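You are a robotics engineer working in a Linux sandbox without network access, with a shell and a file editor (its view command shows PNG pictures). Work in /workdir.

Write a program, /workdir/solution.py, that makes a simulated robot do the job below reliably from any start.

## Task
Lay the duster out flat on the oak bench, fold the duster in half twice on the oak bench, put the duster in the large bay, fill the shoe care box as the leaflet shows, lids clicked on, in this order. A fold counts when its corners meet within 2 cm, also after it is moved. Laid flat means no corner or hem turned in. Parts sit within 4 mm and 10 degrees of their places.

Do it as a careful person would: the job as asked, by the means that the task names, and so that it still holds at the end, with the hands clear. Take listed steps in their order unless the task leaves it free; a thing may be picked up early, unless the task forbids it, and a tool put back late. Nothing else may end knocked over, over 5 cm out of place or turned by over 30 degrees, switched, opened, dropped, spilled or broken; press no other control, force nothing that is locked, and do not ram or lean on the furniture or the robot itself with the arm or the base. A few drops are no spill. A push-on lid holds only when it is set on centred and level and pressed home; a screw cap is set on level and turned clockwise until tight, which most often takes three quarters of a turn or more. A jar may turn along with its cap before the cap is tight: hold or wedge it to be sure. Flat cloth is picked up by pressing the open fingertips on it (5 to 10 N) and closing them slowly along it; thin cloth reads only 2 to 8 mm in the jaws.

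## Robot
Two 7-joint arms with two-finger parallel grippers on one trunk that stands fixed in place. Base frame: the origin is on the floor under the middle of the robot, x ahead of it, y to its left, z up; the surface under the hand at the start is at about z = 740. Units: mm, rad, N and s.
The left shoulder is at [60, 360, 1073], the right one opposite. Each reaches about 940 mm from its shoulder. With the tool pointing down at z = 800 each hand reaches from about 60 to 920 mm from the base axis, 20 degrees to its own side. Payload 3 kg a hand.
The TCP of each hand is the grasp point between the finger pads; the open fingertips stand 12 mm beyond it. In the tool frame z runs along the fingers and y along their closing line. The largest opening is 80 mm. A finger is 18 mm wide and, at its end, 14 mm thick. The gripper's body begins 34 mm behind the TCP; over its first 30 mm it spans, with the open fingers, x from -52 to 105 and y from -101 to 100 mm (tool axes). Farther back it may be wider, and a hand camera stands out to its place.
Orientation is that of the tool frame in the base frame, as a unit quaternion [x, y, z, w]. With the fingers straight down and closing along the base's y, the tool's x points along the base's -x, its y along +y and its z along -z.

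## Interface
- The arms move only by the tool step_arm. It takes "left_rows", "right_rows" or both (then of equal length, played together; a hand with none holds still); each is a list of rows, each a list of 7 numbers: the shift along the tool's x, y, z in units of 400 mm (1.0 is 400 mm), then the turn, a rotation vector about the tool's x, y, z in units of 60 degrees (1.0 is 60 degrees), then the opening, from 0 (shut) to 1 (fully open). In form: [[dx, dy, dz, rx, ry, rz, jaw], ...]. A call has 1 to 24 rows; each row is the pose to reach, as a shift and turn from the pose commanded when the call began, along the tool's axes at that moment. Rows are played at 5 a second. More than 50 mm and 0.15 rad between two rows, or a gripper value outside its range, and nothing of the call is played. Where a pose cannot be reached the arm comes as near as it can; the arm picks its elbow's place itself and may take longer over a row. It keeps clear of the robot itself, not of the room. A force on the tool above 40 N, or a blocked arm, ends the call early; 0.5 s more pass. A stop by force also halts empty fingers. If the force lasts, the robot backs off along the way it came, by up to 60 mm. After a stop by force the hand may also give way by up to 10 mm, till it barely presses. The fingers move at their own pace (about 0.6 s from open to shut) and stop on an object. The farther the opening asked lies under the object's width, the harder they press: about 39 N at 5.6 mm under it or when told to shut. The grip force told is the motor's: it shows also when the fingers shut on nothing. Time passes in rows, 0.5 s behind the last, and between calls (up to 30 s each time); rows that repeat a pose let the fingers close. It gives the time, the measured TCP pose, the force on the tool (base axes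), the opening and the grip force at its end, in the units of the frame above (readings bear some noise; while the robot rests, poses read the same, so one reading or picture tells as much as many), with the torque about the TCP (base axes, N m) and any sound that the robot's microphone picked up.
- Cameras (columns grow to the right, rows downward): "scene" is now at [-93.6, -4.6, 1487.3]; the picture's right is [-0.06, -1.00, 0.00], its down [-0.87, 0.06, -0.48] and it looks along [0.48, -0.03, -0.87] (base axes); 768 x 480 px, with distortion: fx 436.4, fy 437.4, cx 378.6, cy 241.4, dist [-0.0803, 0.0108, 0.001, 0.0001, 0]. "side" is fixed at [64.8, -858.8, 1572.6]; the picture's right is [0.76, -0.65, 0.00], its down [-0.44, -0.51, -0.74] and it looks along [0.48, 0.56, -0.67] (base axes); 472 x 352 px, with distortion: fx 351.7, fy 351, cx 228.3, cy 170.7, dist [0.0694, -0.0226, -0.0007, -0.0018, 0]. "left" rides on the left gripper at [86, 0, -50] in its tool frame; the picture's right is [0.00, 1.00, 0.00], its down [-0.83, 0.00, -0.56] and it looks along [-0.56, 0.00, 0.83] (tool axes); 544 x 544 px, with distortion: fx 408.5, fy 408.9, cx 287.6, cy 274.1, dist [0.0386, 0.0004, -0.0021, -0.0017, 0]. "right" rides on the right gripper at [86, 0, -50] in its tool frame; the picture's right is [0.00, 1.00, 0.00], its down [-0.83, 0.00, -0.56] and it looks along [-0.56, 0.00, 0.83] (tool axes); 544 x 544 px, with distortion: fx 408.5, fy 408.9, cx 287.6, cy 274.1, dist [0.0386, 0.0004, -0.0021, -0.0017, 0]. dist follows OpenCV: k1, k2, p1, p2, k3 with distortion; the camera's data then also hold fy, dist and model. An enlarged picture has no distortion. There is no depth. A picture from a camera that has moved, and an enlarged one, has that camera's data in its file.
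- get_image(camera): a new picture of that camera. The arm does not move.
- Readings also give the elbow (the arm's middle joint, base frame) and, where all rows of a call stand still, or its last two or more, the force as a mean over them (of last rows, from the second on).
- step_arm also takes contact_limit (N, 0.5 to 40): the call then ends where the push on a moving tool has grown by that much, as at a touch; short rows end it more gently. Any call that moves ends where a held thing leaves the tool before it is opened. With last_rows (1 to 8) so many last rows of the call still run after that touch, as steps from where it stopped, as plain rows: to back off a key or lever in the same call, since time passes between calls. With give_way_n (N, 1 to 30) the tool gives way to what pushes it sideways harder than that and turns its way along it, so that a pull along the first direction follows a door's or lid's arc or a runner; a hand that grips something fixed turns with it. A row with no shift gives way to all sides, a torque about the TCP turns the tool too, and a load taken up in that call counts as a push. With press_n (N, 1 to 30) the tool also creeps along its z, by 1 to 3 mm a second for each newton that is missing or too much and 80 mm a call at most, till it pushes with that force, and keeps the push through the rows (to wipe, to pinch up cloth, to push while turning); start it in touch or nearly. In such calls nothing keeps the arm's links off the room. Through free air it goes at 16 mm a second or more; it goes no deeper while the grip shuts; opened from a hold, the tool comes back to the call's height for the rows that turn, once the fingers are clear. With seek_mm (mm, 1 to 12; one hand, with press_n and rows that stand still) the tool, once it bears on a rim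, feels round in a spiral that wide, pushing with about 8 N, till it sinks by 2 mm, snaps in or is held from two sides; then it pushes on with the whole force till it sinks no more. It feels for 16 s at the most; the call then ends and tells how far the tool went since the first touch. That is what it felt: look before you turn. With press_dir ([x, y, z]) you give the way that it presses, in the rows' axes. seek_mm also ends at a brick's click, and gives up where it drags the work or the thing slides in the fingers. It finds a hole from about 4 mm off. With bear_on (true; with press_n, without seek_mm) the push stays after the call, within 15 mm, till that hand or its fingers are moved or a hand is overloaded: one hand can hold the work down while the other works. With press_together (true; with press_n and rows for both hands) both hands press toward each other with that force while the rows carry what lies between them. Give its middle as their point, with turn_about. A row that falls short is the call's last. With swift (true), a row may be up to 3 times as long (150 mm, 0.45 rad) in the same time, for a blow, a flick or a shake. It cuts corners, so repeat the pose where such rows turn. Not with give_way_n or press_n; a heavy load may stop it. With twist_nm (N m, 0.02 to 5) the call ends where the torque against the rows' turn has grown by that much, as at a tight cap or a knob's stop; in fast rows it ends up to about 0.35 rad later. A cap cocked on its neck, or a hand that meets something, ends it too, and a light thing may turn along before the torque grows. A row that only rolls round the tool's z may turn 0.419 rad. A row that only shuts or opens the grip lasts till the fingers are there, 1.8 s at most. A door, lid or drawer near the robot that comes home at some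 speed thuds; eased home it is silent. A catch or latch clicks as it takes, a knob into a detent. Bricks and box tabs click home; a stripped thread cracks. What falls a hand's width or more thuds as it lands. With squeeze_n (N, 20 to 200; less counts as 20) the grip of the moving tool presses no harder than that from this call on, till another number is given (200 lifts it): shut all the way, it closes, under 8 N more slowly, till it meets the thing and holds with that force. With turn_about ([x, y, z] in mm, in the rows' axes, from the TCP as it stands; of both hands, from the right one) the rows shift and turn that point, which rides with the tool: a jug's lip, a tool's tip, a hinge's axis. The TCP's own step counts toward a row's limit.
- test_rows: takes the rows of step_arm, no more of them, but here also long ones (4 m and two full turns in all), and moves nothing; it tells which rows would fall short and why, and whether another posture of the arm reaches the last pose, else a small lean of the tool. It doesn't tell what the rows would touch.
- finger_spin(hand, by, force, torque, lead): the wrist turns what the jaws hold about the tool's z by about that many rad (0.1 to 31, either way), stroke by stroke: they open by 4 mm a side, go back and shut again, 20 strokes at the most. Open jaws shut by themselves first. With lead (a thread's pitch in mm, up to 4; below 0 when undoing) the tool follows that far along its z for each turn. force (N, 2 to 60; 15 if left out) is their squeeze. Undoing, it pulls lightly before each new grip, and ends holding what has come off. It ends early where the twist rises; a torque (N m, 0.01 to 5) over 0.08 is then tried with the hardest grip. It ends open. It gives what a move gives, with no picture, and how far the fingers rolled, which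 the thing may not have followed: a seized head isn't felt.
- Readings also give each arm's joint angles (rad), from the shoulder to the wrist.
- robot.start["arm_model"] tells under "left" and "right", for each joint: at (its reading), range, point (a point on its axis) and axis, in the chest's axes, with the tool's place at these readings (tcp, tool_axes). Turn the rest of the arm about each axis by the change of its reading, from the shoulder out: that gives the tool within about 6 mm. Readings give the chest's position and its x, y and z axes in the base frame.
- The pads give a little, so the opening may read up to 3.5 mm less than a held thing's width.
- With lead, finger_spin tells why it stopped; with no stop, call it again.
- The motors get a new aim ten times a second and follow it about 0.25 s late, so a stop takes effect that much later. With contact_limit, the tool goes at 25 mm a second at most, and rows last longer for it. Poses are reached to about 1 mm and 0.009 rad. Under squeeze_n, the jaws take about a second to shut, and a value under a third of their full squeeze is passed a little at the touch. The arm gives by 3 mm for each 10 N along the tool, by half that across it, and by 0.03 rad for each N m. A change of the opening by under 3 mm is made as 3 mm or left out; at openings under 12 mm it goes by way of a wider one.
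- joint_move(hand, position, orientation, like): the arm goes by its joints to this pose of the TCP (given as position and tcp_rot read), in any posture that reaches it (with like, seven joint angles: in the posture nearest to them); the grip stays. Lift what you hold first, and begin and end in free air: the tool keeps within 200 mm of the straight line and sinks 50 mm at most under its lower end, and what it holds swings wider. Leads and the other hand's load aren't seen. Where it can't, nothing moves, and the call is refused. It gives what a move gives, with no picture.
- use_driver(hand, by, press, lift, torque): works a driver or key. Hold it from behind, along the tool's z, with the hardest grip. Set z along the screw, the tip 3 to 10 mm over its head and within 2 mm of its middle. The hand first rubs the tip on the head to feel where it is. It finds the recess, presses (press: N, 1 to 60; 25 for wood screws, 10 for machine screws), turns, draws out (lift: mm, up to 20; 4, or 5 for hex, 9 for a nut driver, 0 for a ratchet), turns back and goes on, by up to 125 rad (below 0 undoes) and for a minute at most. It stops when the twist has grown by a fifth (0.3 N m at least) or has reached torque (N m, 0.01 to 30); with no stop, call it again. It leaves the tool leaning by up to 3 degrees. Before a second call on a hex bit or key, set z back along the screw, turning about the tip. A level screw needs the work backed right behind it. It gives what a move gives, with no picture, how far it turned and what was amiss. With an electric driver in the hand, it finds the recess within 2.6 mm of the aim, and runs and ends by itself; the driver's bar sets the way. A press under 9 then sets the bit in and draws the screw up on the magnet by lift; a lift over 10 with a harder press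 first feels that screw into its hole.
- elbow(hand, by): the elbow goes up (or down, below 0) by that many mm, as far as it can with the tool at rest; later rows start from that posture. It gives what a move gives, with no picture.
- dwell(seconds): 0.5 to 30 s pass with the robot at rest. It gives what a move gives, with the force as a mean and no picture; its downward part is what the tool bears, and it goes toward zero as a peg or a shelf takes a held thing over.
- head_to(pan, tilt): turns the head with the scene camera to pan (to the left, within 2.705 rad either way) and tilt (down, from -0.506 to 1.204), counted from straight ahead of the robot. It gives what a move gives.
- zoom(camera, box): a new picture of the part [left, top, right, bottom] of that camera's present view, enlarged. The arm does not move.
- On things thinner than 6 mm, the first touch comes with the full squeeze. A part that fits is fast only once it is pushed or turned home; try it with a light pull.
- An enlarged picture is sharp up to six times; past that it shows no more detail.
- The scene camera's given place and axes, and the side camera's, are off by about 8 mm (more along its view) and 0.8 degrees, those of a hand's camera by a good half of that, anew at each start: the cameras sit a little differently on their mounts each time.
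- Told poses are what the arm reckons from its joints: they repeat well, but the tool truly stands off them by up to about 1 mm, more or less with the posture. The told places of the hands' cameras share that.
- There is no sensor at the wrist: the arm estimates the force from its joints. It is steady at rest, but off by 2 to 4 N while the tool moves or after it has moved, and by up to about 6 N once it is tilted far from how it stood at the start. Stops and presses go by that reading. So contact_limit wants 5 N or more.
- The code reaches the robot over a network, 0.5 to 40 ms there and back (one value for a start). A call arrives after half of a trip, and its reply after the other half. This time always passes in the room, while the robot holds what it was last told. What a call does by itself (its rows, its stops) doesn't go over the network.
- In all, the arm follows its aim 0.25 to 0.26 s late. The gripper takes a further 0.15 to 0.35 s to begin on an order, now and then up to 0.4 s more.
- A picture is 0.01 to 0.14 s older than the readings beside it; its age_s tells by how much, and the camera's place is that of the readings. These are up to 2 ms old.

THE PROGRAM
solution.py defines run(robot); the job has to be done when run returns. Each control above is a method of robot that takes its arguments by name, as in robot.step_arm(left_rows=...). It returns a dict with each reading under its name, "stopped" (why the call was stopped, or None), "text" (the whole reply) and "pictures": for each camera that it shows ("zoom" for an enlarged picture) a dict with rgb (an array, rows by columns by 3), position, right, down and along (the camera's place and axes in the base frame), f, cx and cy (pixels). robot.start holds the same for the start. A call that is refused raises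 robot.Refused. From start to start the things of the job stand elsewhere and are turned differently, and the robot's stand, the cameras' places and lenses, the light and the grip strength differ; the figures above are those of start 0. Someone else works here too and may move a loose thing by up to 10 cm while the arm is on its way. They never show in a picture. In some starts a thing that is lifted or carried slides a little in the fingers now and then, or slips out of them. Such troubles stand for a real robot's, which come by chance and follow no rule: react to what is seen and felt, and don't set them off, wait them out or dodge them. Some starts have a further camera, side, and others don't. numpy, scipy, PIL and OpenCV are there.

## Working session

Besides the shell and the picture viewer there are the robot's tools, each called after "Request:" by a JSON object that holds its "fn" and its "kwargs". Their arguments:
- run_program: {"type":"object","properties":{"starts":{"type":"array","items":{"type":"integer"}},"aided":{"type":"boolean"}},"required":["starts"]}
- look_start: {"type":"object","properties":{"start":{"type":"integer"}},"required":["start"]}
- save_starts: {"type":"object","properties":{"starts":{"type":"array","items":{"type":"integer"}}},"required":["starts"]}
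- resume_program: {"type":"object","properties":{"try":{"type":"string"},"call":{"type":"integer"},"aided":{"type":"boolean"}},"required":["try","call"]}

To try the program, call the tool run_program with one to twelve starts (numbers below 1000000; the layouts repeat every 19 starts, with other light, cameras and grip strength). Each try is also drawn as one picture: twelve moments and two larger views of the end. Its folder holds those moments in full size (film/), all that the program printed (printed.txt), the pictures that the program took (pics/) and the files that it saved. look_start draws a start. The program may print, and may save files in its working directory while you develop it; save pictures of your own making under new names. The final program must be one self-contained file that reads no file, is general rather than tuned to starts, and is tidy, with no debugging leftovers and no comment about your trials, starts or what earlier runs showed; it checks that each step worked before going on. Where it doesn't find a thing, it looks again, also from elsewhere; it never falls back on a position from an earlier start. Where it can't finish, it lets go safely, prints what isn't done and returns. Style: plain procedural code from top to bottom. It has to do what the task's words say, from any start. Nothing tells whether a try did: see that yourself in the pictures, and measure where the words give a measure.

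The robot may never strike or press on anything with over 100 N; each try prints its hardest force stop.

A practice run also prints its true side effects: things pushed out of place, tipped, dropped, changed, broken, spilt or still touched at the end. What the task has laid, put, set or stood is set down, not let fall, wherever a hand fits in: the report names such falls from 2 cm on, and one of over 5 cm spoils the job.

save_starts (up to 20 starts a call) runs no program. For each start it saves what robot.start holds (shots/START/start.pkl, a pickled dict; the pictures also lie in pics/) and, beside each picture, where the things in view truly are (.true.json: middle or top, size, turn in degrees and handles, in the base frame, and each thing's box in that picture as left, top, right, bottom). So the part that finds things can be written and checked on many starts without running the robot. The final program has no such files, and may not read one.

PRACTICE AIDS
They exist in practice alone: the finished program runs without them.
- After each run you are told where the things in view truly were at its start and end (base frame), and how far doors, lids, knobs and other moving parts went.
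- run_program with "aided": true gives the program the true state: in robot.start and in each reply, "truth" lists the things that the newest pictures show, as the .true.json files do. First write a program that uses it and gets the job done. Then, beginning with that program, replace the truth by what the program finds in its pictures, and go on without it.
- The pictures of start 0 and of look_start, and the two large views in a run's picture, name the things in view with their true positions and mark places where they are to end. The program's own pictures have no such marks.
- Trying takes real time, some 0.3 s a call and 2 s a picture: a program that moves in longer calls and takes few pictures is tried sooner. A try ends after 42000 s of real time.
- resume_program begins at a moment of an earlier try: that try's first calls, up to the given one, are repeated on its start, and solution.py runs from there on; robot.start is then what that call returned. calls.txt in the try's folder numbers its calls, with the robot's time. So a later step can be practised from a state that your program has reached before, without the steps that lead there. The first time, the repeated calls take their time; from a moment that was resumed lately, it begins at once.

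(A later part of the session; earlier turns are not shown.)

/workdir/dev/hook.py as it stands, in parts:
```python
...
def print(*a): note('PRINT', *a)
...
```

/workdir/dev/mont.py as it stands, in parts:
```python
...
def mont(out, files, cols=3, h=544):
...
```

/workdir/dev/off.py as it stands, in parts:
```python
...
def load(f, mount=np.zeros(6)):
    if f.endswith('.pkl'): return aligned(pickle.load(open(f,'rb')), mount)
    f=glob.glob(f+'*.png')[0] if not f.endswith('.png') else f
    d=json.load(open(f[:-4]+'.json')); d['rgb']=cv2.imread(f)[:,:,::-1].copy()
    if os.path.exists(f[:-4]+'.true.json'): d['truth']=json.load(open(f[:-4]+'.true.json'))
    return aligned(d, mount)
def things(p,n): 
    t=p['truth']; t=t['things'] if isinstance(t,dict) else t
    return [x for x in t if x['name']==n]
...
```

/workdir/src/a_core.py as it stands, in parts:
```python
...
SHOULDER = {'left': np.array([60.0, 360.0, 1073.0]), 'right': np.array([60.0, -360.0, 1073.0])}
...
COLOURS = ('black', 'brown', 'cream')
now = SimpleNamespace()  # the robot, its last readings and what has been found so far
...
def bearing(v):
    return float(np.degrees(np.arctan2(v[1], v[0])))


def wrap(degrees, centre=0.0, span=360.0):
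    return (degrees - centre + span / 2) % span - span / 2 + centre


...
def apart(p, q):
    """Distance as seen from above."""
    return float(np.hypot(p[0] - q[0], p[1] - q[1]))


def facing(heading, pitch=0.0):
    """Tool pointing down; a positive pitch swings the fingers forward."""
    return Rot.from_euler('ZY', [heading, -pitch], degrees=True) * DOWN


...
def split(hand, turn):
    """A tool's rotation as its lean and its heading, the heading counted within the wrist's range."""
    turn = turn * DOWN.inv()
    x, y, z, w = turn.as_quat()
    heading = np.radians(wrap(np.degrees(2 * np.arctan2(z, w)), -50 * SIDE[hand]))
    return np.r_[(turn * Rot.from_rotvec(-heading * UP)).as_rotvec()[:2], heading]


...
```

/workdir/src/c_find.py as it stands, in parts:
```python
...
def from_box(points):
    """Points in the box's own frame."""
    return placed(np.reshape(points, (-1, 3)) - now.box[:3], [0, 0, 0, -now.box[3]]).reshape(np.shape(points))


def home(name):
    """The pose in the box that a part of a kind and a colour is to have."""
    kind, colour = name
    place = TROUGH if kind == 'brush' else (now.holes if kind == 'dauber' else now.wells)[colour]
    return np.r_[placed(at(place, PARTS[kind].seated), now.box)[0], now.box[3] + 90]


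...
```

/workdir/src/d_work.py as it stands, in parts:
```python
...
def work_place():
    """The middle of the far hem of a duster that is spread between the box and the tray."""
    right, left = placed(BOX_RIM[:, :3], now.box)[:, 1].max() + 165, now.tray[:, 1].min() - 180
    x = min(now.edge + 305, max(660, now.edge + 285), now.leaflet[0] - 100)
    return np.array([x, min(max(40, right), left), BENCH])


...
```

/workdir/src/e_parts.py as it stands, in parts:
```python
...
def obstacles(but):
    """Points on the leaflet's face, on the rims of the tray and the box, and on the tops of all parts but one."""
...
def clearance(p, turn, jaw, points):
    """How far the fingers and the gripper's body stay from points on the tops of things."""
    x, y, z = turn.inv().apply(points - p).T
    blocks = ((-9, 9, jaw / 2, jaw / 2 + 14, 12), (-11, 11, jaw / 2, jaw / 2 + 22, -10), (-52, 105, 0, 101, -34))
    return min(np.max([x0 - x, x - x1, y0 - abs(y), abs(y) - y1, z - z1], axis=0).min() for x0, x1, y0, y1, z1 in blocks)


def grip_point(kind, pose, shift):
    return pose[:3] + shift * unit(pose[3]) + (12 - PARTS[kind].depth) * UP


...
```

```bash
cd /workdir && cat > dev/perr.py <<'EOF'
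# placement errors (along heading, lateral) from the logs of a run
import re, sys, glob, numpy as np
V = lambda s: np.array(eval(s), float)
for d in sorted(glob.glob(f'/workdir/runs/{sys.argv[1]}_start*')):
    L = open(d + '/log.txt').read().split('\n'); out = []
    for i, l in enumerate(L):
        if ' offset ' not in l: continue
        off, gr, slid = map(V, re.findall(r'\[[^\]]*\]', l))
        seen, place = L[i - 1], L[i - 2]; kind = seen.split()[2]
        try: e, eb = V(re.search(r'true-est (\[[^\]]*\])', seen).group(1)), V(re.search(r'true-est (\[[^\]]*\])', place).group(1))
        except Exception: continue
        yaw = float(re.search(r'found \[[^,]*,[^,]*,[^,]*,([^\]]*)\]', '\n'.join(L)).group(1))
        g = [x for x in L[:i] if ' grip right' in x][-1]; hp = V(re.findall(r'\[[^\]]*\]', g)[1])
        h, pitch = {'brush': (yaw + 90, 0), 'dauber': hp[:2]}.get(kind, (yaw + 36, 0))
        from scipy.spatial.transform import Rotation as Rot
        turn = Rot.from_euler('ZY', [h, -pitch], degrees=True) * Rot.from_quat([0, 1, 0, 0])
        used = np.array([off[0], gr[1], off[2]]) + slid * (np.linalg.norm(slid) > 3)
        back = Rot.from_euler('Z', -h, degrees=True)
        err = back.apply(turn.apply(gr + slid - used) + e - np.r_[eb, 0]); alt = back.apply(e - np.r_[eb, 0])
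        gap = V(re.findall(r'\[[^\]]*\]', next(x for x in L[i:] if 'lowered' in x))[0])[2]
        out.append('%s%s (%.1f,%.1f,%.1f|%.1f,%.1f) g%.0f' % (kind[0], '*' * int(np.linalg.norm(slid) > 3), *err, *alt[:2], gap))
    if out: print(d[-3:], '; '.join(out))
EOF
python3 dev/perr.py 052; python3 - <<'EOF'
import pickle, glob
f = sorted(glob.glob('/workdir/shots/*/start.pkl'))[0]; s = pickle.load(open(f, 'rb')); m = s['arm_model']['right']
print(f, m if not isinstance(m, dict) else {k: v for k, v in m.items()})
EOF
grep -h -E "final" runs/052_start*/log.txt | cut -c1-260; grep -c . runs/052_start*/log.txt | tr '\n' ' '
```

```text
191 t (1.6,1.5,0.1|0.5,1.4) g0; t (-1.0,1.0,-0.1|-1.3,1.0) g-0; t (-1.6,1.0,0.3|-1.2,0.6) g0; l (0.1,0.6,1.0|-0.8,0.5) g1; l (-2.1,0.5,1.0|-2.6,-0.0) g1; l (-2.6,1.0,0.3|-3.3,0.6) g1; b (-2.5,-2.3,-0.1|-2.4,-2.6) g26; b (-0.1,-2.7,0.5|-3.1,-2.7) g12; d (0.9,0.2,1.0|-1.9,-0.1) g26; d* (-4.1,0.2,0.6|-4.2,0.2) g28
193 t (-0.1,-1.3,0.5|0.1,-1.0) g-0; t (-0.1,0.4,0.9|0.0,-0.2) g0; t (0.1,-0.6,0.7|0.1,-0.9) g-0; l (0.0,-0.5,0.3|0.1,-0.6) g2; l (1.7,-0.1,1.0|2.0,-0.2) g2; l (-1.0,0.0,0.7|-0.6,-0.2) g1; b (0.2,0.3,0.5|-0.3,-0.2) g8; d (1.1,-2.0,0.0|-4.0,-1.6) g26; d (0.9,0.2,-0.1|-0.5,0.2) g0
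194 t (0.2,-0.2,0.7|1.6,-0.2) g-0; t (-0.0,-0.1,0.1|0.8,0.0) g-0; t (1.5,-1.1,-0.2|3.0,-0.9) g0; l (-0.7,-1.4,0.8|0.5,-1.0) g1; l (0.2,-0.4,0.8|1.3,-0.4) g1; l (1.7,-1.1,0.0|2.2,-0.4) g1; b (1.5,-0.9,0.5|2.9,-0.7) g-0; d (3.1,0.1,0.5|-0.7,-0.0) g28; d (2.2,1.3,0.1|2.9,1.3) g26
195 t (-0.4,-0.4,0.3|-0.5,-0.7) g0; t (0.5,-1.5,0.4|0.1,-0.2) g6; t (-1.1,-0.4,-0.4|-0.4,-0.8) g0; l (-0.0,0.1,0.8|0.1,0.4) g1; l (-0.2,-0.9,0.3|-0.0,-1.2) g2; l (-0.1,-0.1,0.7|0.2,-0.1) g1; b* (-3.7,-0.9,-0.7|-3.0,-0.9) g8; d (2.6,0.3,-0.6|0.2,-0.2) g27; d (1.5,0.2,-0.0|-0.9,0.2) g26
196 t (0.7,1.7,-0.5|-0.1,1.5) g8; t (0.1,0.5,-0.3|-0.7,0.6) g-0; t (-1.3,0.9,0.1|-2.1,1.2) g0; l (-0.2,1.7,0.3|-0.6,2.3) g1; l (-0.3,0.7,0.4|-1.3,0.9) g1; l (-0.3,1.3,0.5|-1.3,1.4) g1; b (-0.5,-0.2,-0.1|-0.0,-0.5) g-0
197 t (0.3,-0.2,0.4|-0.0,-0.8) g0; t (-0.3,-0.2,-0.1|-0.4,-0.4) g-0; t (0.5,-0.7,-0.2|0.6,-0.8) g-0; l (0.6,-0.2,1.1|0.9,-0.7) g1; l (0.3,-0.1,0.2|0.7,0.0) g1; l (1.1,0.7,1.0|1.3,0.4) g1; b* (-1.5,-1.0,0.5|-1.4,-1.0) g11; d* (-7.1,-1.5,-3.0|-7.1,-1.5) g31; d* (1.4,-0.5,-2.2|-3.0,-0.5) g29; d (0.7,-0.1,0.7|-0.1,-0.4) g-0
201 t (-0.4,-1.2,0.5|-0.0,-1.1) g-0; t* (-3.5,-1.3,1.5|-3.3,-1.3) g5; t* (-3.8,1.0,2.7|-1.5,1.0) g4; l (-2.3,1.0,0.4|-1.2,0.9) g1; l (-0.1,0.8,0.5|0.8,0.7) g1; l (-2.5,-0.4,0.7|-1.5,-0.6) g1; b (0.5,0.4,-2.1|2.3,-0.3) g6; b* (-6.2,0.4,0.5|-1.5,0.4) g24; b* (6.1,-0.2,0.6|1.4,-0.2) g25; b* (4.8,0.2,0.1|1.4,0.2) g26; b (-0.1,-0.3,0.0|1.6,-0.6) g6
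/workdir/shots/0/start.pkl {'at': [0.03875, -0.06074, -0.00733, 2.19126, -0.00105, 1.01142, 0.03194], 'range': [[-2.86234, 2.86234], [-1.72788, 1.72788], [-2.86234, 2.86234], [0.10472, 3.03687], [-2.86234, 2.86234], [-0.57596, 3.12414], [-3.64774, 2.07694]], 'point': [[60.0, -360.0, 0.0], [60.0, -360.0, 0.0], [40.8, -360.7, 315.4], [123.1, -358.2, 320.4], [492.2, -346.5, 186.5], [492.2, -346.5, 186.5], [580.1, -343.8, 79.4]], 'axis': [[0.0, 0.0, 1.0], [-0.0386, 0.9993, 0.0], [-0.0607, -0.0023, 0.9982], [-0.0313, 0.9995, 0.0004], [0.847, 0.0268, -0.5309], [-0.0319, 0.9995, -0.0004], [-0.0003, -0.0005, -1.0]], 'slides': [False, False, False, False, False, False, False], 'tcp': [580.1, -343.8, -20.6], 'tool_axes': [[-1.0, 0.0001, 0.0003], [0.0001, 1.0, -0.0005], [-0.0003, -0.0005, -1.0]]}
484|690 final [[[tin,black],0.61],[[tin,brown],0.50],[[tin,cream],0.69],[[lid,black],0.75],[[lid,brown],0.60],[[lid,cream],0.82],[[brush,brown],0.72],[[dauber,cream],0.57],[[dauber,black],0.55]]
475|689 final [[[tin,black],0.60],[[tin,brown],0.51],[[tin,cream],0.67],[[lid,black],0.78],[[lid,brown],0.64],[[lid,cream],0.84],[[brush,brown],0.63],[[dauber,cream],0.40],[[dauber,black],0.35]]
472|670 final [[[tin,black],0.63],[[tin,brown],0.51],[[tin,cream],0.68],[[lid,black],0.78],[[lid,brown],0.61],[[lid,cream],0.81],[[brush,brown],0.65],[[dauber,cream],0.45],[[dauber,black],0.50]]
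495|708 final [[[tin,black],0.62],[[tin,brown],0.53],[[tin,cream],0.68],[[lid,black],0.76],[[lid,brown],0.66],[[lid,cream],0.83],[[brush,brown],0.66],[[dauber,cream],0.46],[[dauber,black],0.43]]
472|669 final [[[tin,black],0.63],[[tin,brown],0.62],[[tin,cream],0.70],[[lid,black],0.77],[[lid,brown],0.74],[[lid,cream],0.84],[[brush,brown],0.68],[[dauber,cream],0.31],[[dauber,black],0.23]]
runs/052_start190/log.txt:54 runs/052_start191/log.txt:266 runs/052_start192/log.txt:46 runs/052_start193/log.txt:256 runs/052_start194/log.txt:250 runs/052_start195/log.txt:280 runs/052_start196/log.txt:226 runs/052_start197/log.txt:265 runs/052_start199/log.txt:32 runs/052_start201/log.txt:302 runs/052_start202/log.txt:71 runs/052_start205/log.txt:52 
```

```bash
cd /workdir && cat > dev/pslid.py <<'EOF'
# true slides in the fingers vs. the estimated ones
import re, sys, glob, numpy as np
from scipy.spatial.transform import Rotation as Rot
V = lambda s: np.array(eval(s), float)
T = lambda h, p: Rot.from_euler('ZY', [h, -p], degrees=True) * Rot.from_quat([0, 1, 0, 0])
E = lambda l: V(re.search(r'true-est (\[[^\]]*\])', l).group(1))
for d in sorted(glob.glob(f'/workdir/runs/{sys.argv[1]}_start*')):
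    L = open(d + '/log.txt').read().split('\n'); out = []
    for i, l in enumerate(L):
        if ' offset ' not in l: continue
        off, gr, slid = map(V, re.findall(r'\[[^\]]*\]', l)); kind = L[i - 1].split()[2]
        s2, s1 = [x for x in L[:i] if ' seen ' in x][-1:-3:-1]
        yaw = float(re.search(r'found \[[^,]*,[^,]*,[^,]*,([^\]]*)\]', '\n'.join(L)).group(1))
        g2, g1 = [V(re.findall(r'\[[^\]]*\]', x)[1]) for x in L[:i] if ' grip right' in x][-1:-3:-1]
        t1, t2 = T(*g1[:2]), T(*{'brush': (yaw + 90, 0), 'dauber': g2[:2]}.get(kind, (yaw + 36, 0)))
        a, b = gr + t1.inv().apply(E(s1)), gr + slid + t2.inv().apply(E(s2))
        f = lambda v: ','.join('%.1f' % x for x in v)
        if np.linalg.norm(slid) > 2 or np.linalg.norm(b - a) > 2 or kind in 'dauber brush':
            print(d[-3:], kind, 'est slid', f(slid), '| true', f(b - a), '| true-offset at grip', f(a - off), 'at hover', f(b - off), 'true-inhand', f(b - gr - slid), 'scores', s1.split()[6], s2.split()[6], s2.split()[-1])
EOF
python3 dev/pslid.py 052; grep -h -B1 -A6 "held thing left" runs/052_start{195,196}/log.txt | cut -c1-170 | grep -E "LOST|search|TEXT"
```

```text
191 brush est slid -0.3,0.3,0.0 | true -0.3,-0.6,0.1 | true-offset at grip 0.4,0.3,0.0 at hover 0.1,-0.2,0.1 true-inhand 0.0,0.0,-2.3 scores 0.53 0.50 0
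191 brush est slid 1.9,0.0,0.1 | true -0.3,-0.3,-0.5 | true-offset at grip -2.0,-0.5,-0.0 at hover -2.3,-0.8,-0.5 true-inhand 0.7,-0.2,-3.3 scores 0.48 0.48 0
191 dauber est slid -1.0,0.3,-0.9 | true -0.7,0.3,-0.7 | true-offset at grip -0.2,0.0,0.1 at hover -0.9,0.3,-0.7 true-inhand 3.5,1.8,0.8 scores 0.33 0.36 0
191 dauber est slid -3.8,0.2,1.0 | true -0.2,-0.2,-1.0 | true-offset at grip -0.2,-0.5,-1.1 at hover -0.4,-0.7,-2.2 true-inhand 3.5,1.2,-3.1 scores 0.44 0.40 1
193 brush est slid -0.5,0.5,-0.3 | true -0.5,-0.3,-0.5 | true-offset at grip 1.8,0.6,0.0 at hover 1.3,0.3,-0.5 true-inhand 1.8,0.1,-0.4 scores 0.54 0.50 0
193 dauber est slid -2.0,-0.3,1.5 | true 0.1,-0.1,-0.1 | true-offset at grip 0.5,-0.5,-0.4 at hover 0.6,-0.5,-0.5 true-inhand 5.5,-0.6,-2.3 scores 0.38 0.34 0
193 dauber est slid 1.1,-0.1,-0.4 | true -0.3,-0.0,0.3 | true-offset at grip 1.1,-0.7,-0.7 at hover 0.8,-0.7,-0.4 true-inhand 2.6,-1.0,-0.2 scores 0.47 0.48 1
194 brush est slid -0.0,-0.2,0.1 | true -0.3,-0.3,-0.5 | true-offset at grip 1.3,1.1,-0.0 at hover 1.0,0.8,-0.5 true-inhand -0.4,0.7,0.6 scores 0.41 0.42 0
194 dauber est slid 1.5,0.1,1.0 | true 0.1,-0.4,-0.8 | true-offset at grip 0.5,0.2,-0.2 at hover 0.5,-0.2,-1.0 true-inhand 4.2,0.5,-2.3 scores 0.28 0.28 1
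194 dauber est slid 1.7,0.1,-1.4 | true -0.4,-0.1,0.2 | true-offset at grip 1.4,0.3,-1.0 at hover 1.0,0.2,-0.8 true-inhand 1.6,-0.5,1.3 scores 0.29 0.29 1
195 brush est slid -3.0,-0.0,-0.6 | true 0.1,1.2,0.1 | true-offset at grip 0.5,-0.3,0.0 at hover 0.6,0.9,0.1 true-inhand 2.9,-0.2,0.1 scores 0.54 0.50 0
195 dauber est slid 1.7,0.5,-1.1 | true 1.2,2.0,-0.1 | true-offset at grip -1.2,-1.1,0.8 at hover 0.0,0.9,0.7 true-inhand 2.7,0.6,0.3 scores 0.33 0.37 0
195 dauber est slid -2.5,-0.1,1.1 | true 0.1,-0.2,-0.0 | true-offset at grip -1.1,-1.5,0.8 at hover -1.0,-1.6,0.7 true-inhand 1.2,-1.0,-0.2 scores 0.43 0.46 0
196 brush est slid 0.3,0.3,-0.1 | true -0.1,-0.3,0.1 | true-offset at grip 1.4,0.6,-0.0 at hover 1.3,0.2,0.1 true-inhand 0.8,-0.5,-2.0 scores 0.58 0.55 0
197 brush est slid -4.2,-0.6,0.2 | true 0.1,-0.3,-0.3 | true-offset at grip 0.4,-0.0,-0.0 at hover 0.5,-0.3,-0.3 true-inhand 4.6,0.3,-0.2 scores 0.56 0.53 0
197 dauber est slid -8.7,0.6,1.0 | true 0.2,-0.4,-0.3 | true-offset at grip -0.2,-1.2,-1.1 at hover -0.0,-1.6,-1.5 true-inhand 9.7,-0.8,-1.2 scores 0.38 0.28 1
197 dauber est slid -0.4,-0.5,-3.6 | true 1.3,0.3,-0.9 | true-offset at grip -0.4,-1.1,-0.9 at hover 0.9,-0.8,-1.8 true-inhand 5.8,0.5,0.5 scores 0.36 0.38 1
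197 dauber est slid 1.6,0.3,-1.4 | true 1.0,-0.4,-0.4 | true-offset at grip -0.3,-1.4,-0.9 at hover 0.6,-1.7,-1.3 true-inhand 2.2,-0.9,-0.5 scores 0.46 0.43 1
201 tin est slid -2.8,1.3,1.4 | true 0.1,1.0,-0.1 | true-offset at grip 0.0,0.2,-0.0 at hover 0.1,1.2,-0.1 true-inhand 2.7,-2.2,-1.4 scores 0.70 0.69 0
201 tin est slid -2.3,-0.3,2.3 | true -0.2,0.5,-0.5 | true-offset at grip 0.3,-0.4,0.0 at hover 0.1,0.1,-0.4 true-inhand 0.1,-1.1,-0.7 scores 0.48 0.65 0
201 brush est slid 1.1,0.7,2.2 | true -0.1,-0.4,2.1 | true-offset at grip 2.3,0.1,-0.0 at hover 2.2,-0.3,2.1 true-inhand 0.3,-1.5,-0.3 scores 0.52 0.46 0
201 brush est slid -7.4,-0.5,0.2 | true -0.6,0.1,-0.2 | true-offset at grip 1.6,-0.5,-0.0 at hover 1.0,-0.4,-0.2 true-inhand 3.7,-0.9,-0.4 scores 0.45 0.41 1
201 brush est slid 5.6,-0.3,0.0 | true 0.2,-0.9,-0.6 | true-offset at grip 1.3,0.1,0.0 at hover 1.5,-0.7,-0.6 true-inhand 0.7,-1.6,-0.7 scores 0.47 0.49 0
201 brush est slid 4.0,0.1,0.1 | true -0.1,-0.1,0.0 | true-offset at grip 1.3,0.3,-0.0 at hover 1.2,0.2,0.0 true-inhand 0.6,-1.2,0.0 scores 0.39 0.46 1
201 brush est slid 0.3,0.3,-0.0 | true 0.5,-0.4,-0.0 | true-offset at grip 1.4,0.1,0.0 at hover 1.9,-0.2,-0.0 true-inhand 0.2,-1.9,-0.3 scores 0.43 0.45 0
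168|227   TEXT stopped in row 10 (left hand): the held thing left the tool; the commanded pose is now the measured one
168|227 LOST [tin,black] [502.6,40.1,805.9] 34.7
175|233 search [tin,black] [502.6,40.1,761.0,45.0] [[[493.3,81.8,761.0,0.00],0.73]]
215|285   TEXT stopped in row 10 (right hand): the held thing left the tool; the commanded pose is now the measured one
215|285 LOST [tin,brown] [575.6,-195.6,807.1] 0.00
221|290 search [tin,brown] [575.6,-195.6,761.0,27.4] [[[561.6,-144.6,761.0,0.00],0.80],[[669.9,-317.5,761.0,0.00],0.51]]
231|301   TEXT stopped in row 5 (right hand): the held thing left the tool; the commanded pose is now the measured one
231|301 LOST [tin,brown] [582.6,-216.8,807.6] 15.5
237|304 search [tin,brown] [582.6,-216.8,777.0,46.5] [[[553.7,-169.1,777.0,0.00],0.79],[[653.2,-312.9,777.0,0.00],0.53]]
278|357   TEXT stopped in row 4 (right hand): the held thing left the tool; the commanded pose is now the measured one
278|357 LOST [tin,cream] [514.8,-18.9,807.2] 13.0
284|362 search [tin,cream] [514.8,-18.9,761.0,25.7] [[[502.8,35.2,761.0,0.00],0.70]]
269|367   TEXT stopped in row 9 (right hand): the held thing left the tool; the commanded pose is now the measured one
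269|367 LOST [lid,black] [526.2,-153.5,803.3] 26.2
276|373 search [lid,black] [526.2,-153.5,750.0,13.6] [[[505.2,-101.7,750.0,0.00],0.80]]
```

```bash
cd /workdir && cat dev/off.py; ls runs/052_start{197,201,194}/ | tr '\n' ' ' | cut -c1-2500; ls runs/052_start197/pics | wc -l; ls runs/052_start197/pics | tail -5
```

```text
import os, sys, glob, pickle, json, re, time
os.chdir('/workdir')
for _f in sorted(glob.glob('src/[a-e]_*.py')): exec(open(_f).read())
sys.path.insert(0,'dev'); from mont import mont
np.set_printoptions(precision=2, suppress=True, linewidth=200)
def note(*a, **k): pass
def load(f, mount=np.zeros(6)):
    if f.endswith('.pkl'): return aligned(pickle.load(open(f,'rb')), mount)
    f=glob.glob(f+'*.png')[0] if not f.endswith('.png') else f
    d=json.load(open(f[:-4]+'.json')); d['rgb']=cv2.imread(f)[:,:,::-1].copy()
    if os.path.exists(f[:-4]+'.true.json'): d['truth']=json.load(open(f[:-4]+'.true.json'))
    return aligned(d, mount)
def things(p,n): 
    t=p['truth']; t=t['things'] if isinstance(t,dict) else t
    return [x for x in t if x['name']==n]
def draw(pic, items, crop=None, k=2):
    im=cv2.resize(pic['rgb'][:,:,::-1],None,fx=k,fy=k,interpolation=cv2.INTER_CUBIC); al=[]
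    for model,pose in items:
        uv=(project(pic,placed(model[:,:3],pose))+.5)*k-.5; al.append(uv)
        for u,v in uv: cv2.circle(im,(int(round(u*8)),int(round(v*8))),9,(0,255,0),-1,cv2.LINE_AA,3)
    if crop:
        al=np.vstack(al); c=(al.min(0)+al.max(0))/2; s=int((al.max(0)-al.min(0)).max()+crop)
        im=cv2.getRectSubPix(im,(s,s),tuple(map(float,c)))
    return im
def radial(pic, pose, rs, blur=0.8):
    return np.array([np.sqrt(edge_strength(pic, ring(r,0,n=120), pose, blur)[0]).mean() for r in rs])
def peaks(xs, v): return [(round(float(xs[i]),2), round(float(v[i]),2)) for i in range(1,len(v)-1) if v[i]>v[i-1] and v[i]>=v[i+1] and v[i]>0.15]
NAME={'tin':'polish tin','lid':'polish lid','brush':'shining brush','dauber':'polish dauber'}
runs/052_start194/: calls.txt film film.png log.txt my_027s.pkl my_030l.pkl my_036s.pkl my_039r.pkl my_056s.pkl my_058l.pkl my_059r.pkl my_065l.pkl my_066r.pkl my_074s.pkl my_082s.pkl my_090s.pkl my_099s.pkl my_107s.pkl my_109r.pkl my_110l.pkl my_117l.pkl my_118l.pkl my_121l.pkl my_123l.pkl my_125l.pkl my_135s.pkl my_143s.pkl my_145r.pkl my_156s.pkl my_158r.pkl my_164b.pkl my_169s.pkl my_171s.pkl my_173s.pkl my_409q.pkl my_416p.pkl my_422q.pkl my_454q.pkl my_472e.pkl my_473s.pkl my_475s.pkl my_477s.pkl pics printed.txt solution.py state_026.pkl state_056.pkl state_156.pkl state_173.pkl state_203.pkl state_233.pkl state_264.pkl state_295.pkl state_326.pkl state_359.pkl state_390.pkl state_435.pkl state_470.pkl  runs/052_start197/: calls.txt film film.png log.txt my_027s.pkl my_030l.pkl my_036s.pkl my_039r.pkl my_056s.pkl my_058l.pkl my_059r.pkl my_065l.pkl my_066r.pkl my_075s.pkl my_083s.pkl my_085r.pkl my_086l.pkl my_092l.pkl my_093l.pkl my_096l.pkl my_098l.pkl my_100l.pkl my_111s.pkl my_120s.pkl my_122r.pkl my_132s.pkl my_140s.pkl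 my_142r.pkl my_153s.pkl my_155s.pkl my_157s.pkl my_399q.pkl my_416p.pkl my_472e.pkl my_473s.pkl my_475s.pkl my_477s.pkl pics printed.txt solution.py state_026.pkl state_056.pkl state_132.pkl state_157.pkl state_187.pkl state_217.pkl state_248.pkl state_280.pkl state_311.pkl state_343.pkl state_375.pkl state_439.pkl state_470.pkl  runs/052_start201/: calls.txt film film.png log.txt my_027s.pkl my_030l.pkl my_036s.pkl my_039r.pkl my_057s.pkl my_059l.pkl my_060r.pkl my_066l.pkl my_067r.pkl my_075s.pkl my_084s.pkl my_092s.pkl my_100s.pkl my_102r.pkl my_103l.pkl my_110l.pkl my_111l.pkl my_114l.pkl my_116l.pkl my_118l.pkl my_128s.pkl my_137s.pkl my_139r.pkl my_149s.pkl my_157s.pkl my_159r.pkl my_170s.pkl my_172s.pkl my_174s.pkl my_295p.pkl my_359p.pkl my_361p.pkl my_363p.pkl my_422p.pkl my_449p.pkl my_476p.pkl my_503p.pkl my_543q.pkl pics printed.txt solution.py state_026.pkl state_057.pkl state_149.pkl state_174.pkl state_204.pkl state_235.pkl state_267.pkl state_314.pkl state_345.pkl state_381.pkl state_521.pkl 
300
519_zoom.png
521_zoom.json
521_zoom.png
523_right.json
523_right.png
```

```bash
cd /workdir && cat > dev/tdaub.py <<'EOF'
exec(open('/workdir/dev/off.py').read())
for d in sorted(glob.glob('runs/052_start*')):
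    f = sorted(glob.glob(d + '/state_*.pkl'))[0]; vars(now).update(pickle.load(open(f, 'rb')))
    now.stowed = [(k, c) for k in ('tin', 'lid') for c in COLOURS] + [('brush', 'brown')]; now.parts = {}
    out = []
    for name in (('dauber', 'cream'), ('dauber', 'black')):
        pose = home(name); pts = obstacles(name); p = grip_point('dauber', pose, 0)
        row = []
        for pitch in (0, 10, 20, 35):
            c = [(round(clearance(p, facing(h, pitch), 42, pts)), h) for h in range(-40, 75, 5)]
            row.append('%d:%d@%d' % (pitch, *max(c, key=lambda x: min(x[0], 15) - 0.01 * abs(x[1] - 25))))
        out.append('%s r%.0f b%.0f %s' % (pose[:2].round(), apart(pose, SHOULDER['right']), bearing(pose[:3] - SHOULDER['right']), ' '.join(row))); now.stowed.append(name)
    print(d[-3:], 'leaf', now.leaflet[:2].round(), 'yaw %.0f' % now.box[3], 'relay', (work_place() - [100, 0, 0])[:2].round(), ' | '.join(out))
EOF
python3 dev/tdaub.py
cat > dev/plat.py <<'EOF'
import re, sys, glob, numpy as np
from scipy.spatial.transform import Rotation as Rot
V = lambda s: np.array(eval(s), float)
A = []
for d in sorted(glob.glob(f'/workdir/runs/{sys.argv[1]}_start*')):
    L = open(d + '/log.txt').read().split('\n'); out = []; ys = []
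    for i, l in enumerate(L):
        if ' offset ' not in l: continue
        off, gr, slid = map(V, re.findall(r'\[[^\]]*\]', l)); seen, place = L[i - 1], L[i - 2]; kind = seen.split()[2]
        e, eb = V(re.search(r'true-est (\[[^\]]*\])', seen).group(1)), V(re.search(r'true-est (\[[^\]]*\])', place).group(1))
        yaw = float(re.search(r'found \[[^,]*,[^,]*,[^,]*,([^\]]*)\]', '\n'.join(L)).group(1))
        hp = V(re.findall(r'\[[^\]]*\]', [x for x in L[:i] if ' grip right' in x][-1])[1])
        h, pitch = {'brush': (yaw + 90, 0), 'dauber': hp[:2]}.get(kind, (yaw + 36, 0))
        turn = Rot.from_euler('ZY', [h, -pitch], degrees=True) * Rot.from_quat([0, 1, 0, 0]); back = Rot.from_euler('Z', -h, degrees=True)
        if kind in ('tin', 'lid'): ys += [gr[1], gr[1] + slid[1]]
        err = lambda y: back.apply(turn.apply(gr + slid - [off[0], y, off[2]]) + e - np.r_[eb, 0])
        A.append((kind, err(0)[0], err(0)[1], err(gr[1])[1], err(np.median(ys))[1], err(off[1])[1], err(np.median(ys) / 2)[1], int(d[-3:])))
for k in ('tin', 'lid', 'brush', 'dauber'):
    a = np.array([x[1:] for x in A if x[0] == k]); print(k, len(a), 'mean', a.mean(0)[:6].round(2), 'rms', np.sqrt((a ** 2).mean(0))[:6].round(2), 'max', np.abs(a).max(0)[:6].round(1))
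print([(x[-1], round(x[1], 1), round(x[2], 1)) for x in A if x[0] == 'brush'])
EOF
python3 dev/plat.py 052
```

```text
190 leaf [680. -73.] yaw -5 relay [453.   6.] [ 677. -507.] r634 b-13 0:31@25 10:30@25 20:27@25 35:16@20 | [ 692. -341.] r632 b2 0:15@25 10:19@25 20:22@25 35:15@25
191 leaf [ 788. -203.] yaw 8 relay [ 555. -108.] [ 752. -554.] r719 b-16 0:31@25 10:28@25 20:25@25 35:15@25 | [ 728. -390.] r669 b-3 0:31@25 10:26@25 20:23@25 35:15@25
192 leaf [782.  46.] yaw -7 relay [553.  40.] [ 803. -369.] r743 b-1 0:31@25 10:30@25 20:27@25 35:16@20 | [ 824. -204.] r779 b12 0:-1@60 10:2@50 20:11@55 35:9@70
193 leaf [784. -71.] yaw -15 relay [553.  -7.] [ 738. -485.] r689 b-10 0:31@25 10:31@25 20:29@25 35:15@25 | [ 781. -325.] r721 b3 0:22@25 10:22@20 20:22@20 35:15@5
194 leaf [732. -10.] yaw -7 relay [501.  22.] [ 723. -449.] r669 b-8 0:31@25 10:30@25 20:27@25 35:16@20 | [ 743. -284.] r687 b6 0:18@25 10:22@25 20:22@25 35:16@25
195 leaf [732.  45.] yaw -7 relay [503.  40.] [ 724. -411.] r666 b-4 0:31@25 10:30@25 20:27@25 35:15@25 | [ 745. -246.] r695 b9 0:22@25 10:26@25 20:23@25 35:16@25
196 leaf [680. -14.] yaw -31 relay [453.  40.] [ 605. -486.] r560 b-13 0:31@25 10:32@25 20:30@25 35:17@25 | [ 692. -345.] r632 b1 0:24@25 10:16@25 20:16@30 35:16@0
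197 leaf [692. -66.] yaw -27 relay [453.  10.] [ 606. -481.] r559 b-12 0:31@25 10:32@25 20:31@25 35:15@25 | [ 680. -332.] r621 b3 0:24@25 10:16@30 20:16@35 35:16@5
199 leaf [740.  51.] yaw -30 relay [503.  40.] [ 682. -435.] r626 b-7 0:31@25 10:32@25 20:30@25 35:15@25 | [ 764. -292.] r708 b6 0:24@25 10:21@30 20:20@35 35:15@-10
201 leaf [ 682. -132.] yaw -27 relay [453. -55.] [ 614. -516.] r576 b-16 0:31@25 10:32@25 20:30@25 35:15@25 | [ 690. -369.] r630 b-1 0:7@25 10:17@30 20:17@35 35:16@5
202 leaf [ 690. -208.] yaw -25 relay [ 453. -118.] [ 603. -609.] r597 b-25 0:31@25 10:31@25 20:30@25 35:16@25 | [ 672. -458.] r620 b-9 0:24@25 10:21@35 20:22@10 35:15@-5
205 leaf [846. -16.] yaw -22 relay [581.  37.] [ 758. -401.] r699 b-3 0:31@25 10:31@25 20:30@25 35:15@25 | [ 820. -247.] r768 b8 0:24@25 10:18@15 20:18@15 35:16@10
tin 21 mean [-0.13 -0.02 -0.01  0.01 -0.04 -0.  ] rms [0.87 1.14 0.89 0.84 1.27 0.89] max [1.6 2.5 1.7 1.6 2.3 1.9]
lid 21 mean [-0.32  0.15  0.15  0.14  0.13  0.14] rms [1.24 1.33 0.8  0.8  1.56 0.99] max [2.6 2.6 1.7 1.9 2.6 2.3]
brush 12 mean [ 0.3  -0.32 -0.71 -0.67 -0.25 -0.49] rms [1.26 1.51 1.2  0.9  1.51 1.08] max [2.7 2.7 2.7 1.8 3.3 1.9]
dauber 11 mean [ 1.16 -0.61 -0.14 -0.18 -0.81 -0.39] rms [1.58 1.16 0.85 0.83 1.43 0.91] max [3.1 1.9 2.  1.8 2.3 1.6]
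[(191, np.float64(-2.5), np.float64(-2.7)), (191, np.float64(-0.1), np.float64(-2.7)), (193, np.float64(0.2), np.float64(-0.4)), (194, np.float64(1.5), np.float64(-1.5)), (195, np.float64(-0.7), np.float64(-0.1)), (196, np.float64(-0.5), np.float64(0.3)), (197, np.float64(2.7), np.float64(-1.9)), (201, np.float64(0.5), np.float64(0.8)), (201, np.float64(1.2), np.float64(1.5)), (201, np.float64(0.5), np.float64(0.8)), (201, np.float64(0.8), np.float64(1.5)), (201, np.float64(-0.1), np.float64(0.8))]
```

```bash
cd /workdir && cat > dev/tb.py <<'EOF'
exec(open('/workdir/dev/off.py').read())
fs = sorted(glob.glob('runs/052_start201/pics/*right.png')); 
calls = open('runs/052_start201/calls.txt').read().split('\n')
print(calls[400:410]); print([f.split('/')[-1] for f in fs[-40:]])
EOF
python3 dev/tb.py | cut -c1-1500; ls runs/052_start201/*.json runs/052_start201/film | head -20; grep -h -A8 "offset" runs/052_start{193,195,197}/log.txt | grep -A3 -B0 -E "lowered.*,(8|11|7)\.[0-9]\]" | cut -c1-200
```

```text
['401 544.4 s get_image', '402 545.8 s step_arm', '403 547.5 s step_arm', '404 547.5 s get_image', '405 551.7 s step_arm', '406 551.7 s get_image', '407 553.4 s step_arm', '408 556.6 s step_arm', '409 573.7 s step_arm', '410 574.8 s step_arm']
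['333_right.png', '335_right.png', '338_right.png', '340_right.png', '347_right.png', '367_right.png', '369_right.png', '372_right.png', '374_right.png', '380_right.png', '400_right.png', '404_right.png', '406_right.png', '409_right.png', '411_right.png', '418_right.png', '438_right.png', '440_right.png', '443_right.png', '445_right.png', '466_right.png', '468_right.png', '471_right.png', '473_right.png', '494_right.png', '496_right.png', '499_right.png', '501_right.png', '522_right.png', '524_right.png', '527_right.png', '529_right.png', '550_right.png', '552_right.png', '555_right.png', '557_right.png', '563_right.png', '582_right.png', '584_right.png', '587_right.png']
runs/052_start201/film:
00_0s.png
01_33s.png
02_80s.png
03_114s.png
04_171s.png
05_207s.png
06_327s.png
07_446s.png
08_542s.png
09_621s.png
10_700s.png
11_774s.png
401|565 lowered [0.01,-0.17,8.3] [-0.20,-1.4,0.90]
402|574   TEXT the right tool went since the first touch: [-3.8, -5.0, -2.2] / stopped in row 3 (right hand): it sank and bears again, or is held from two sides; the commanded pose is now the measured
402|574 sought [-3.4,-5.0,2.1] [0.40,0.50,-1.1]
403|575 lowered [-3.2,-5.2,2.1] [-1.6,-0.20,4.3]
--
423|564 lowered [0.29,0.12,8.0] [1.0,2.0,2.3]
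424|568   TEXT the right tool went since the first touch: [0.9, -0.6, -6.4] / stopped in row 3 (right hand): it sank and bears again, or is held from two sides; the commanded pose is now the measured 
424|568 sought [1.5,-0.08,1.5] [2.1,0.10,-0.10]
425|569 lowered [1.5,0.02,1.4] [2.2,-0.20,0.40]ls: cannot access 'runs/052_start201/*.json': No such file or directory
```

```bash
cd /workdir && cat > dev/tb.py <<'EOF'
exec(open('/workdir/dev/off.py').read())
ims = [cv2.imread(f'runs/052_start201/pics/{n}_right.png') for n in (400, 409, 411, 563, 582, 587)]
mont('tmp/m.png', ims, 3, 544)
for f in sorted(glob.glob('runs/052_start*/my_*e.pkl')):
    p = load(f); b = things(p, 'shoe care box')[0]; out = []
    now.box = np.r_[b['centre'][:2], 740, wrap(b['yaw'] + 90, -15, 180)]
    for n in ('shining brush', 'polish dauber', 'polish lid'):
        for t in things(p, n): out.append('%s %s top %.1f tilt %s' % (n[-5:], from_box(np.r_[t['centre'][:2], 740])[:2].round(1), t['foot_top_z'][1], t['tilt']) + (' yaw %.1f' % wrap(t['yaw'] - b['yaw'], 0, 90) if 'brush' in n else ''))
    print(f[14:17], '; '.join(out))
print(things(p, 'shining brush'))
EOF
python3 dev/tb.py
```

```text
191 brush [134.5   1.3] top 785.0 tilt 0 yaw 0.0; auber [132.9  83.3] top 838.0 tilt 0; auber [134.7 -83.6] top 838.0 tilt 0; h lid [72.8 65.5] top 772.0 tilt 0; h lid [70.7  0.2] top 772.0 tilt 0; h lid [ 72.4 -66.7] top 772.0 tilt 0
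193 brush [132.6  -1.5] top 785.0 tilt 0 yaw 0.0; auber [134.3  83.2] top 838.0 tilt 0; auber [135.1 -83. ] top 838.0 tilt 0; h lid [73.1 67.8] top 772.0 tilt 0; h lid [72.5  1. ] top 772.0 tilt 0; h lid [ 73.1 -66.4] top 772.0 tilt 0
194 brush [135.8   1.6] top 785.0 tilt 0 yaw 1.0; auber [133.8  83.9] top 838.0 tilt 0; auber [135.  -82.2] top 838.0 tilt 0; h lid [72.5 66.3] top 772.0 tilt 0; h lid [70.6 -0.4] top 772.0 tilt 0; h lid [ 73.4 -64.5] top 772.0 tilt 0
195 brush [135.6   0.2] top 785.0 tilt 0 yaw 0.0; auber [132.5  83.8] top 838.0 tilt 0; auber [134.5 -82. ] top 838.0 tilt 0; h lid [72.2 68.1] top 772.0 tilt 0; h lid [72.8  0.4] top 772.0 tilt 0; h lid [ 73.  -64.4] top 772.0 tilt 0
197 brush [135.1  -0.8] top 785.0 tilt 0 yaw 1.0; auber [134.9  83.3] top 838.0 tilt 0; auber [133.9 -82.2] top 838.0 tilt 0; h lid [72.  65.8] top 772.0 tilt 0; h lid [71.1  1.4] top 772.0 tilt 0; h lid [ 73.4 -64.7] top 772.0 tilt 0
[{'name': 'shining brush', 'centre': [642.0, -409.0, 766.0], 'size': [119.0, 38.0, 37.0], 'yaw': -116.0, 'tilt': 0, 'foot_top_z': [748.0, 785.0]}]
```

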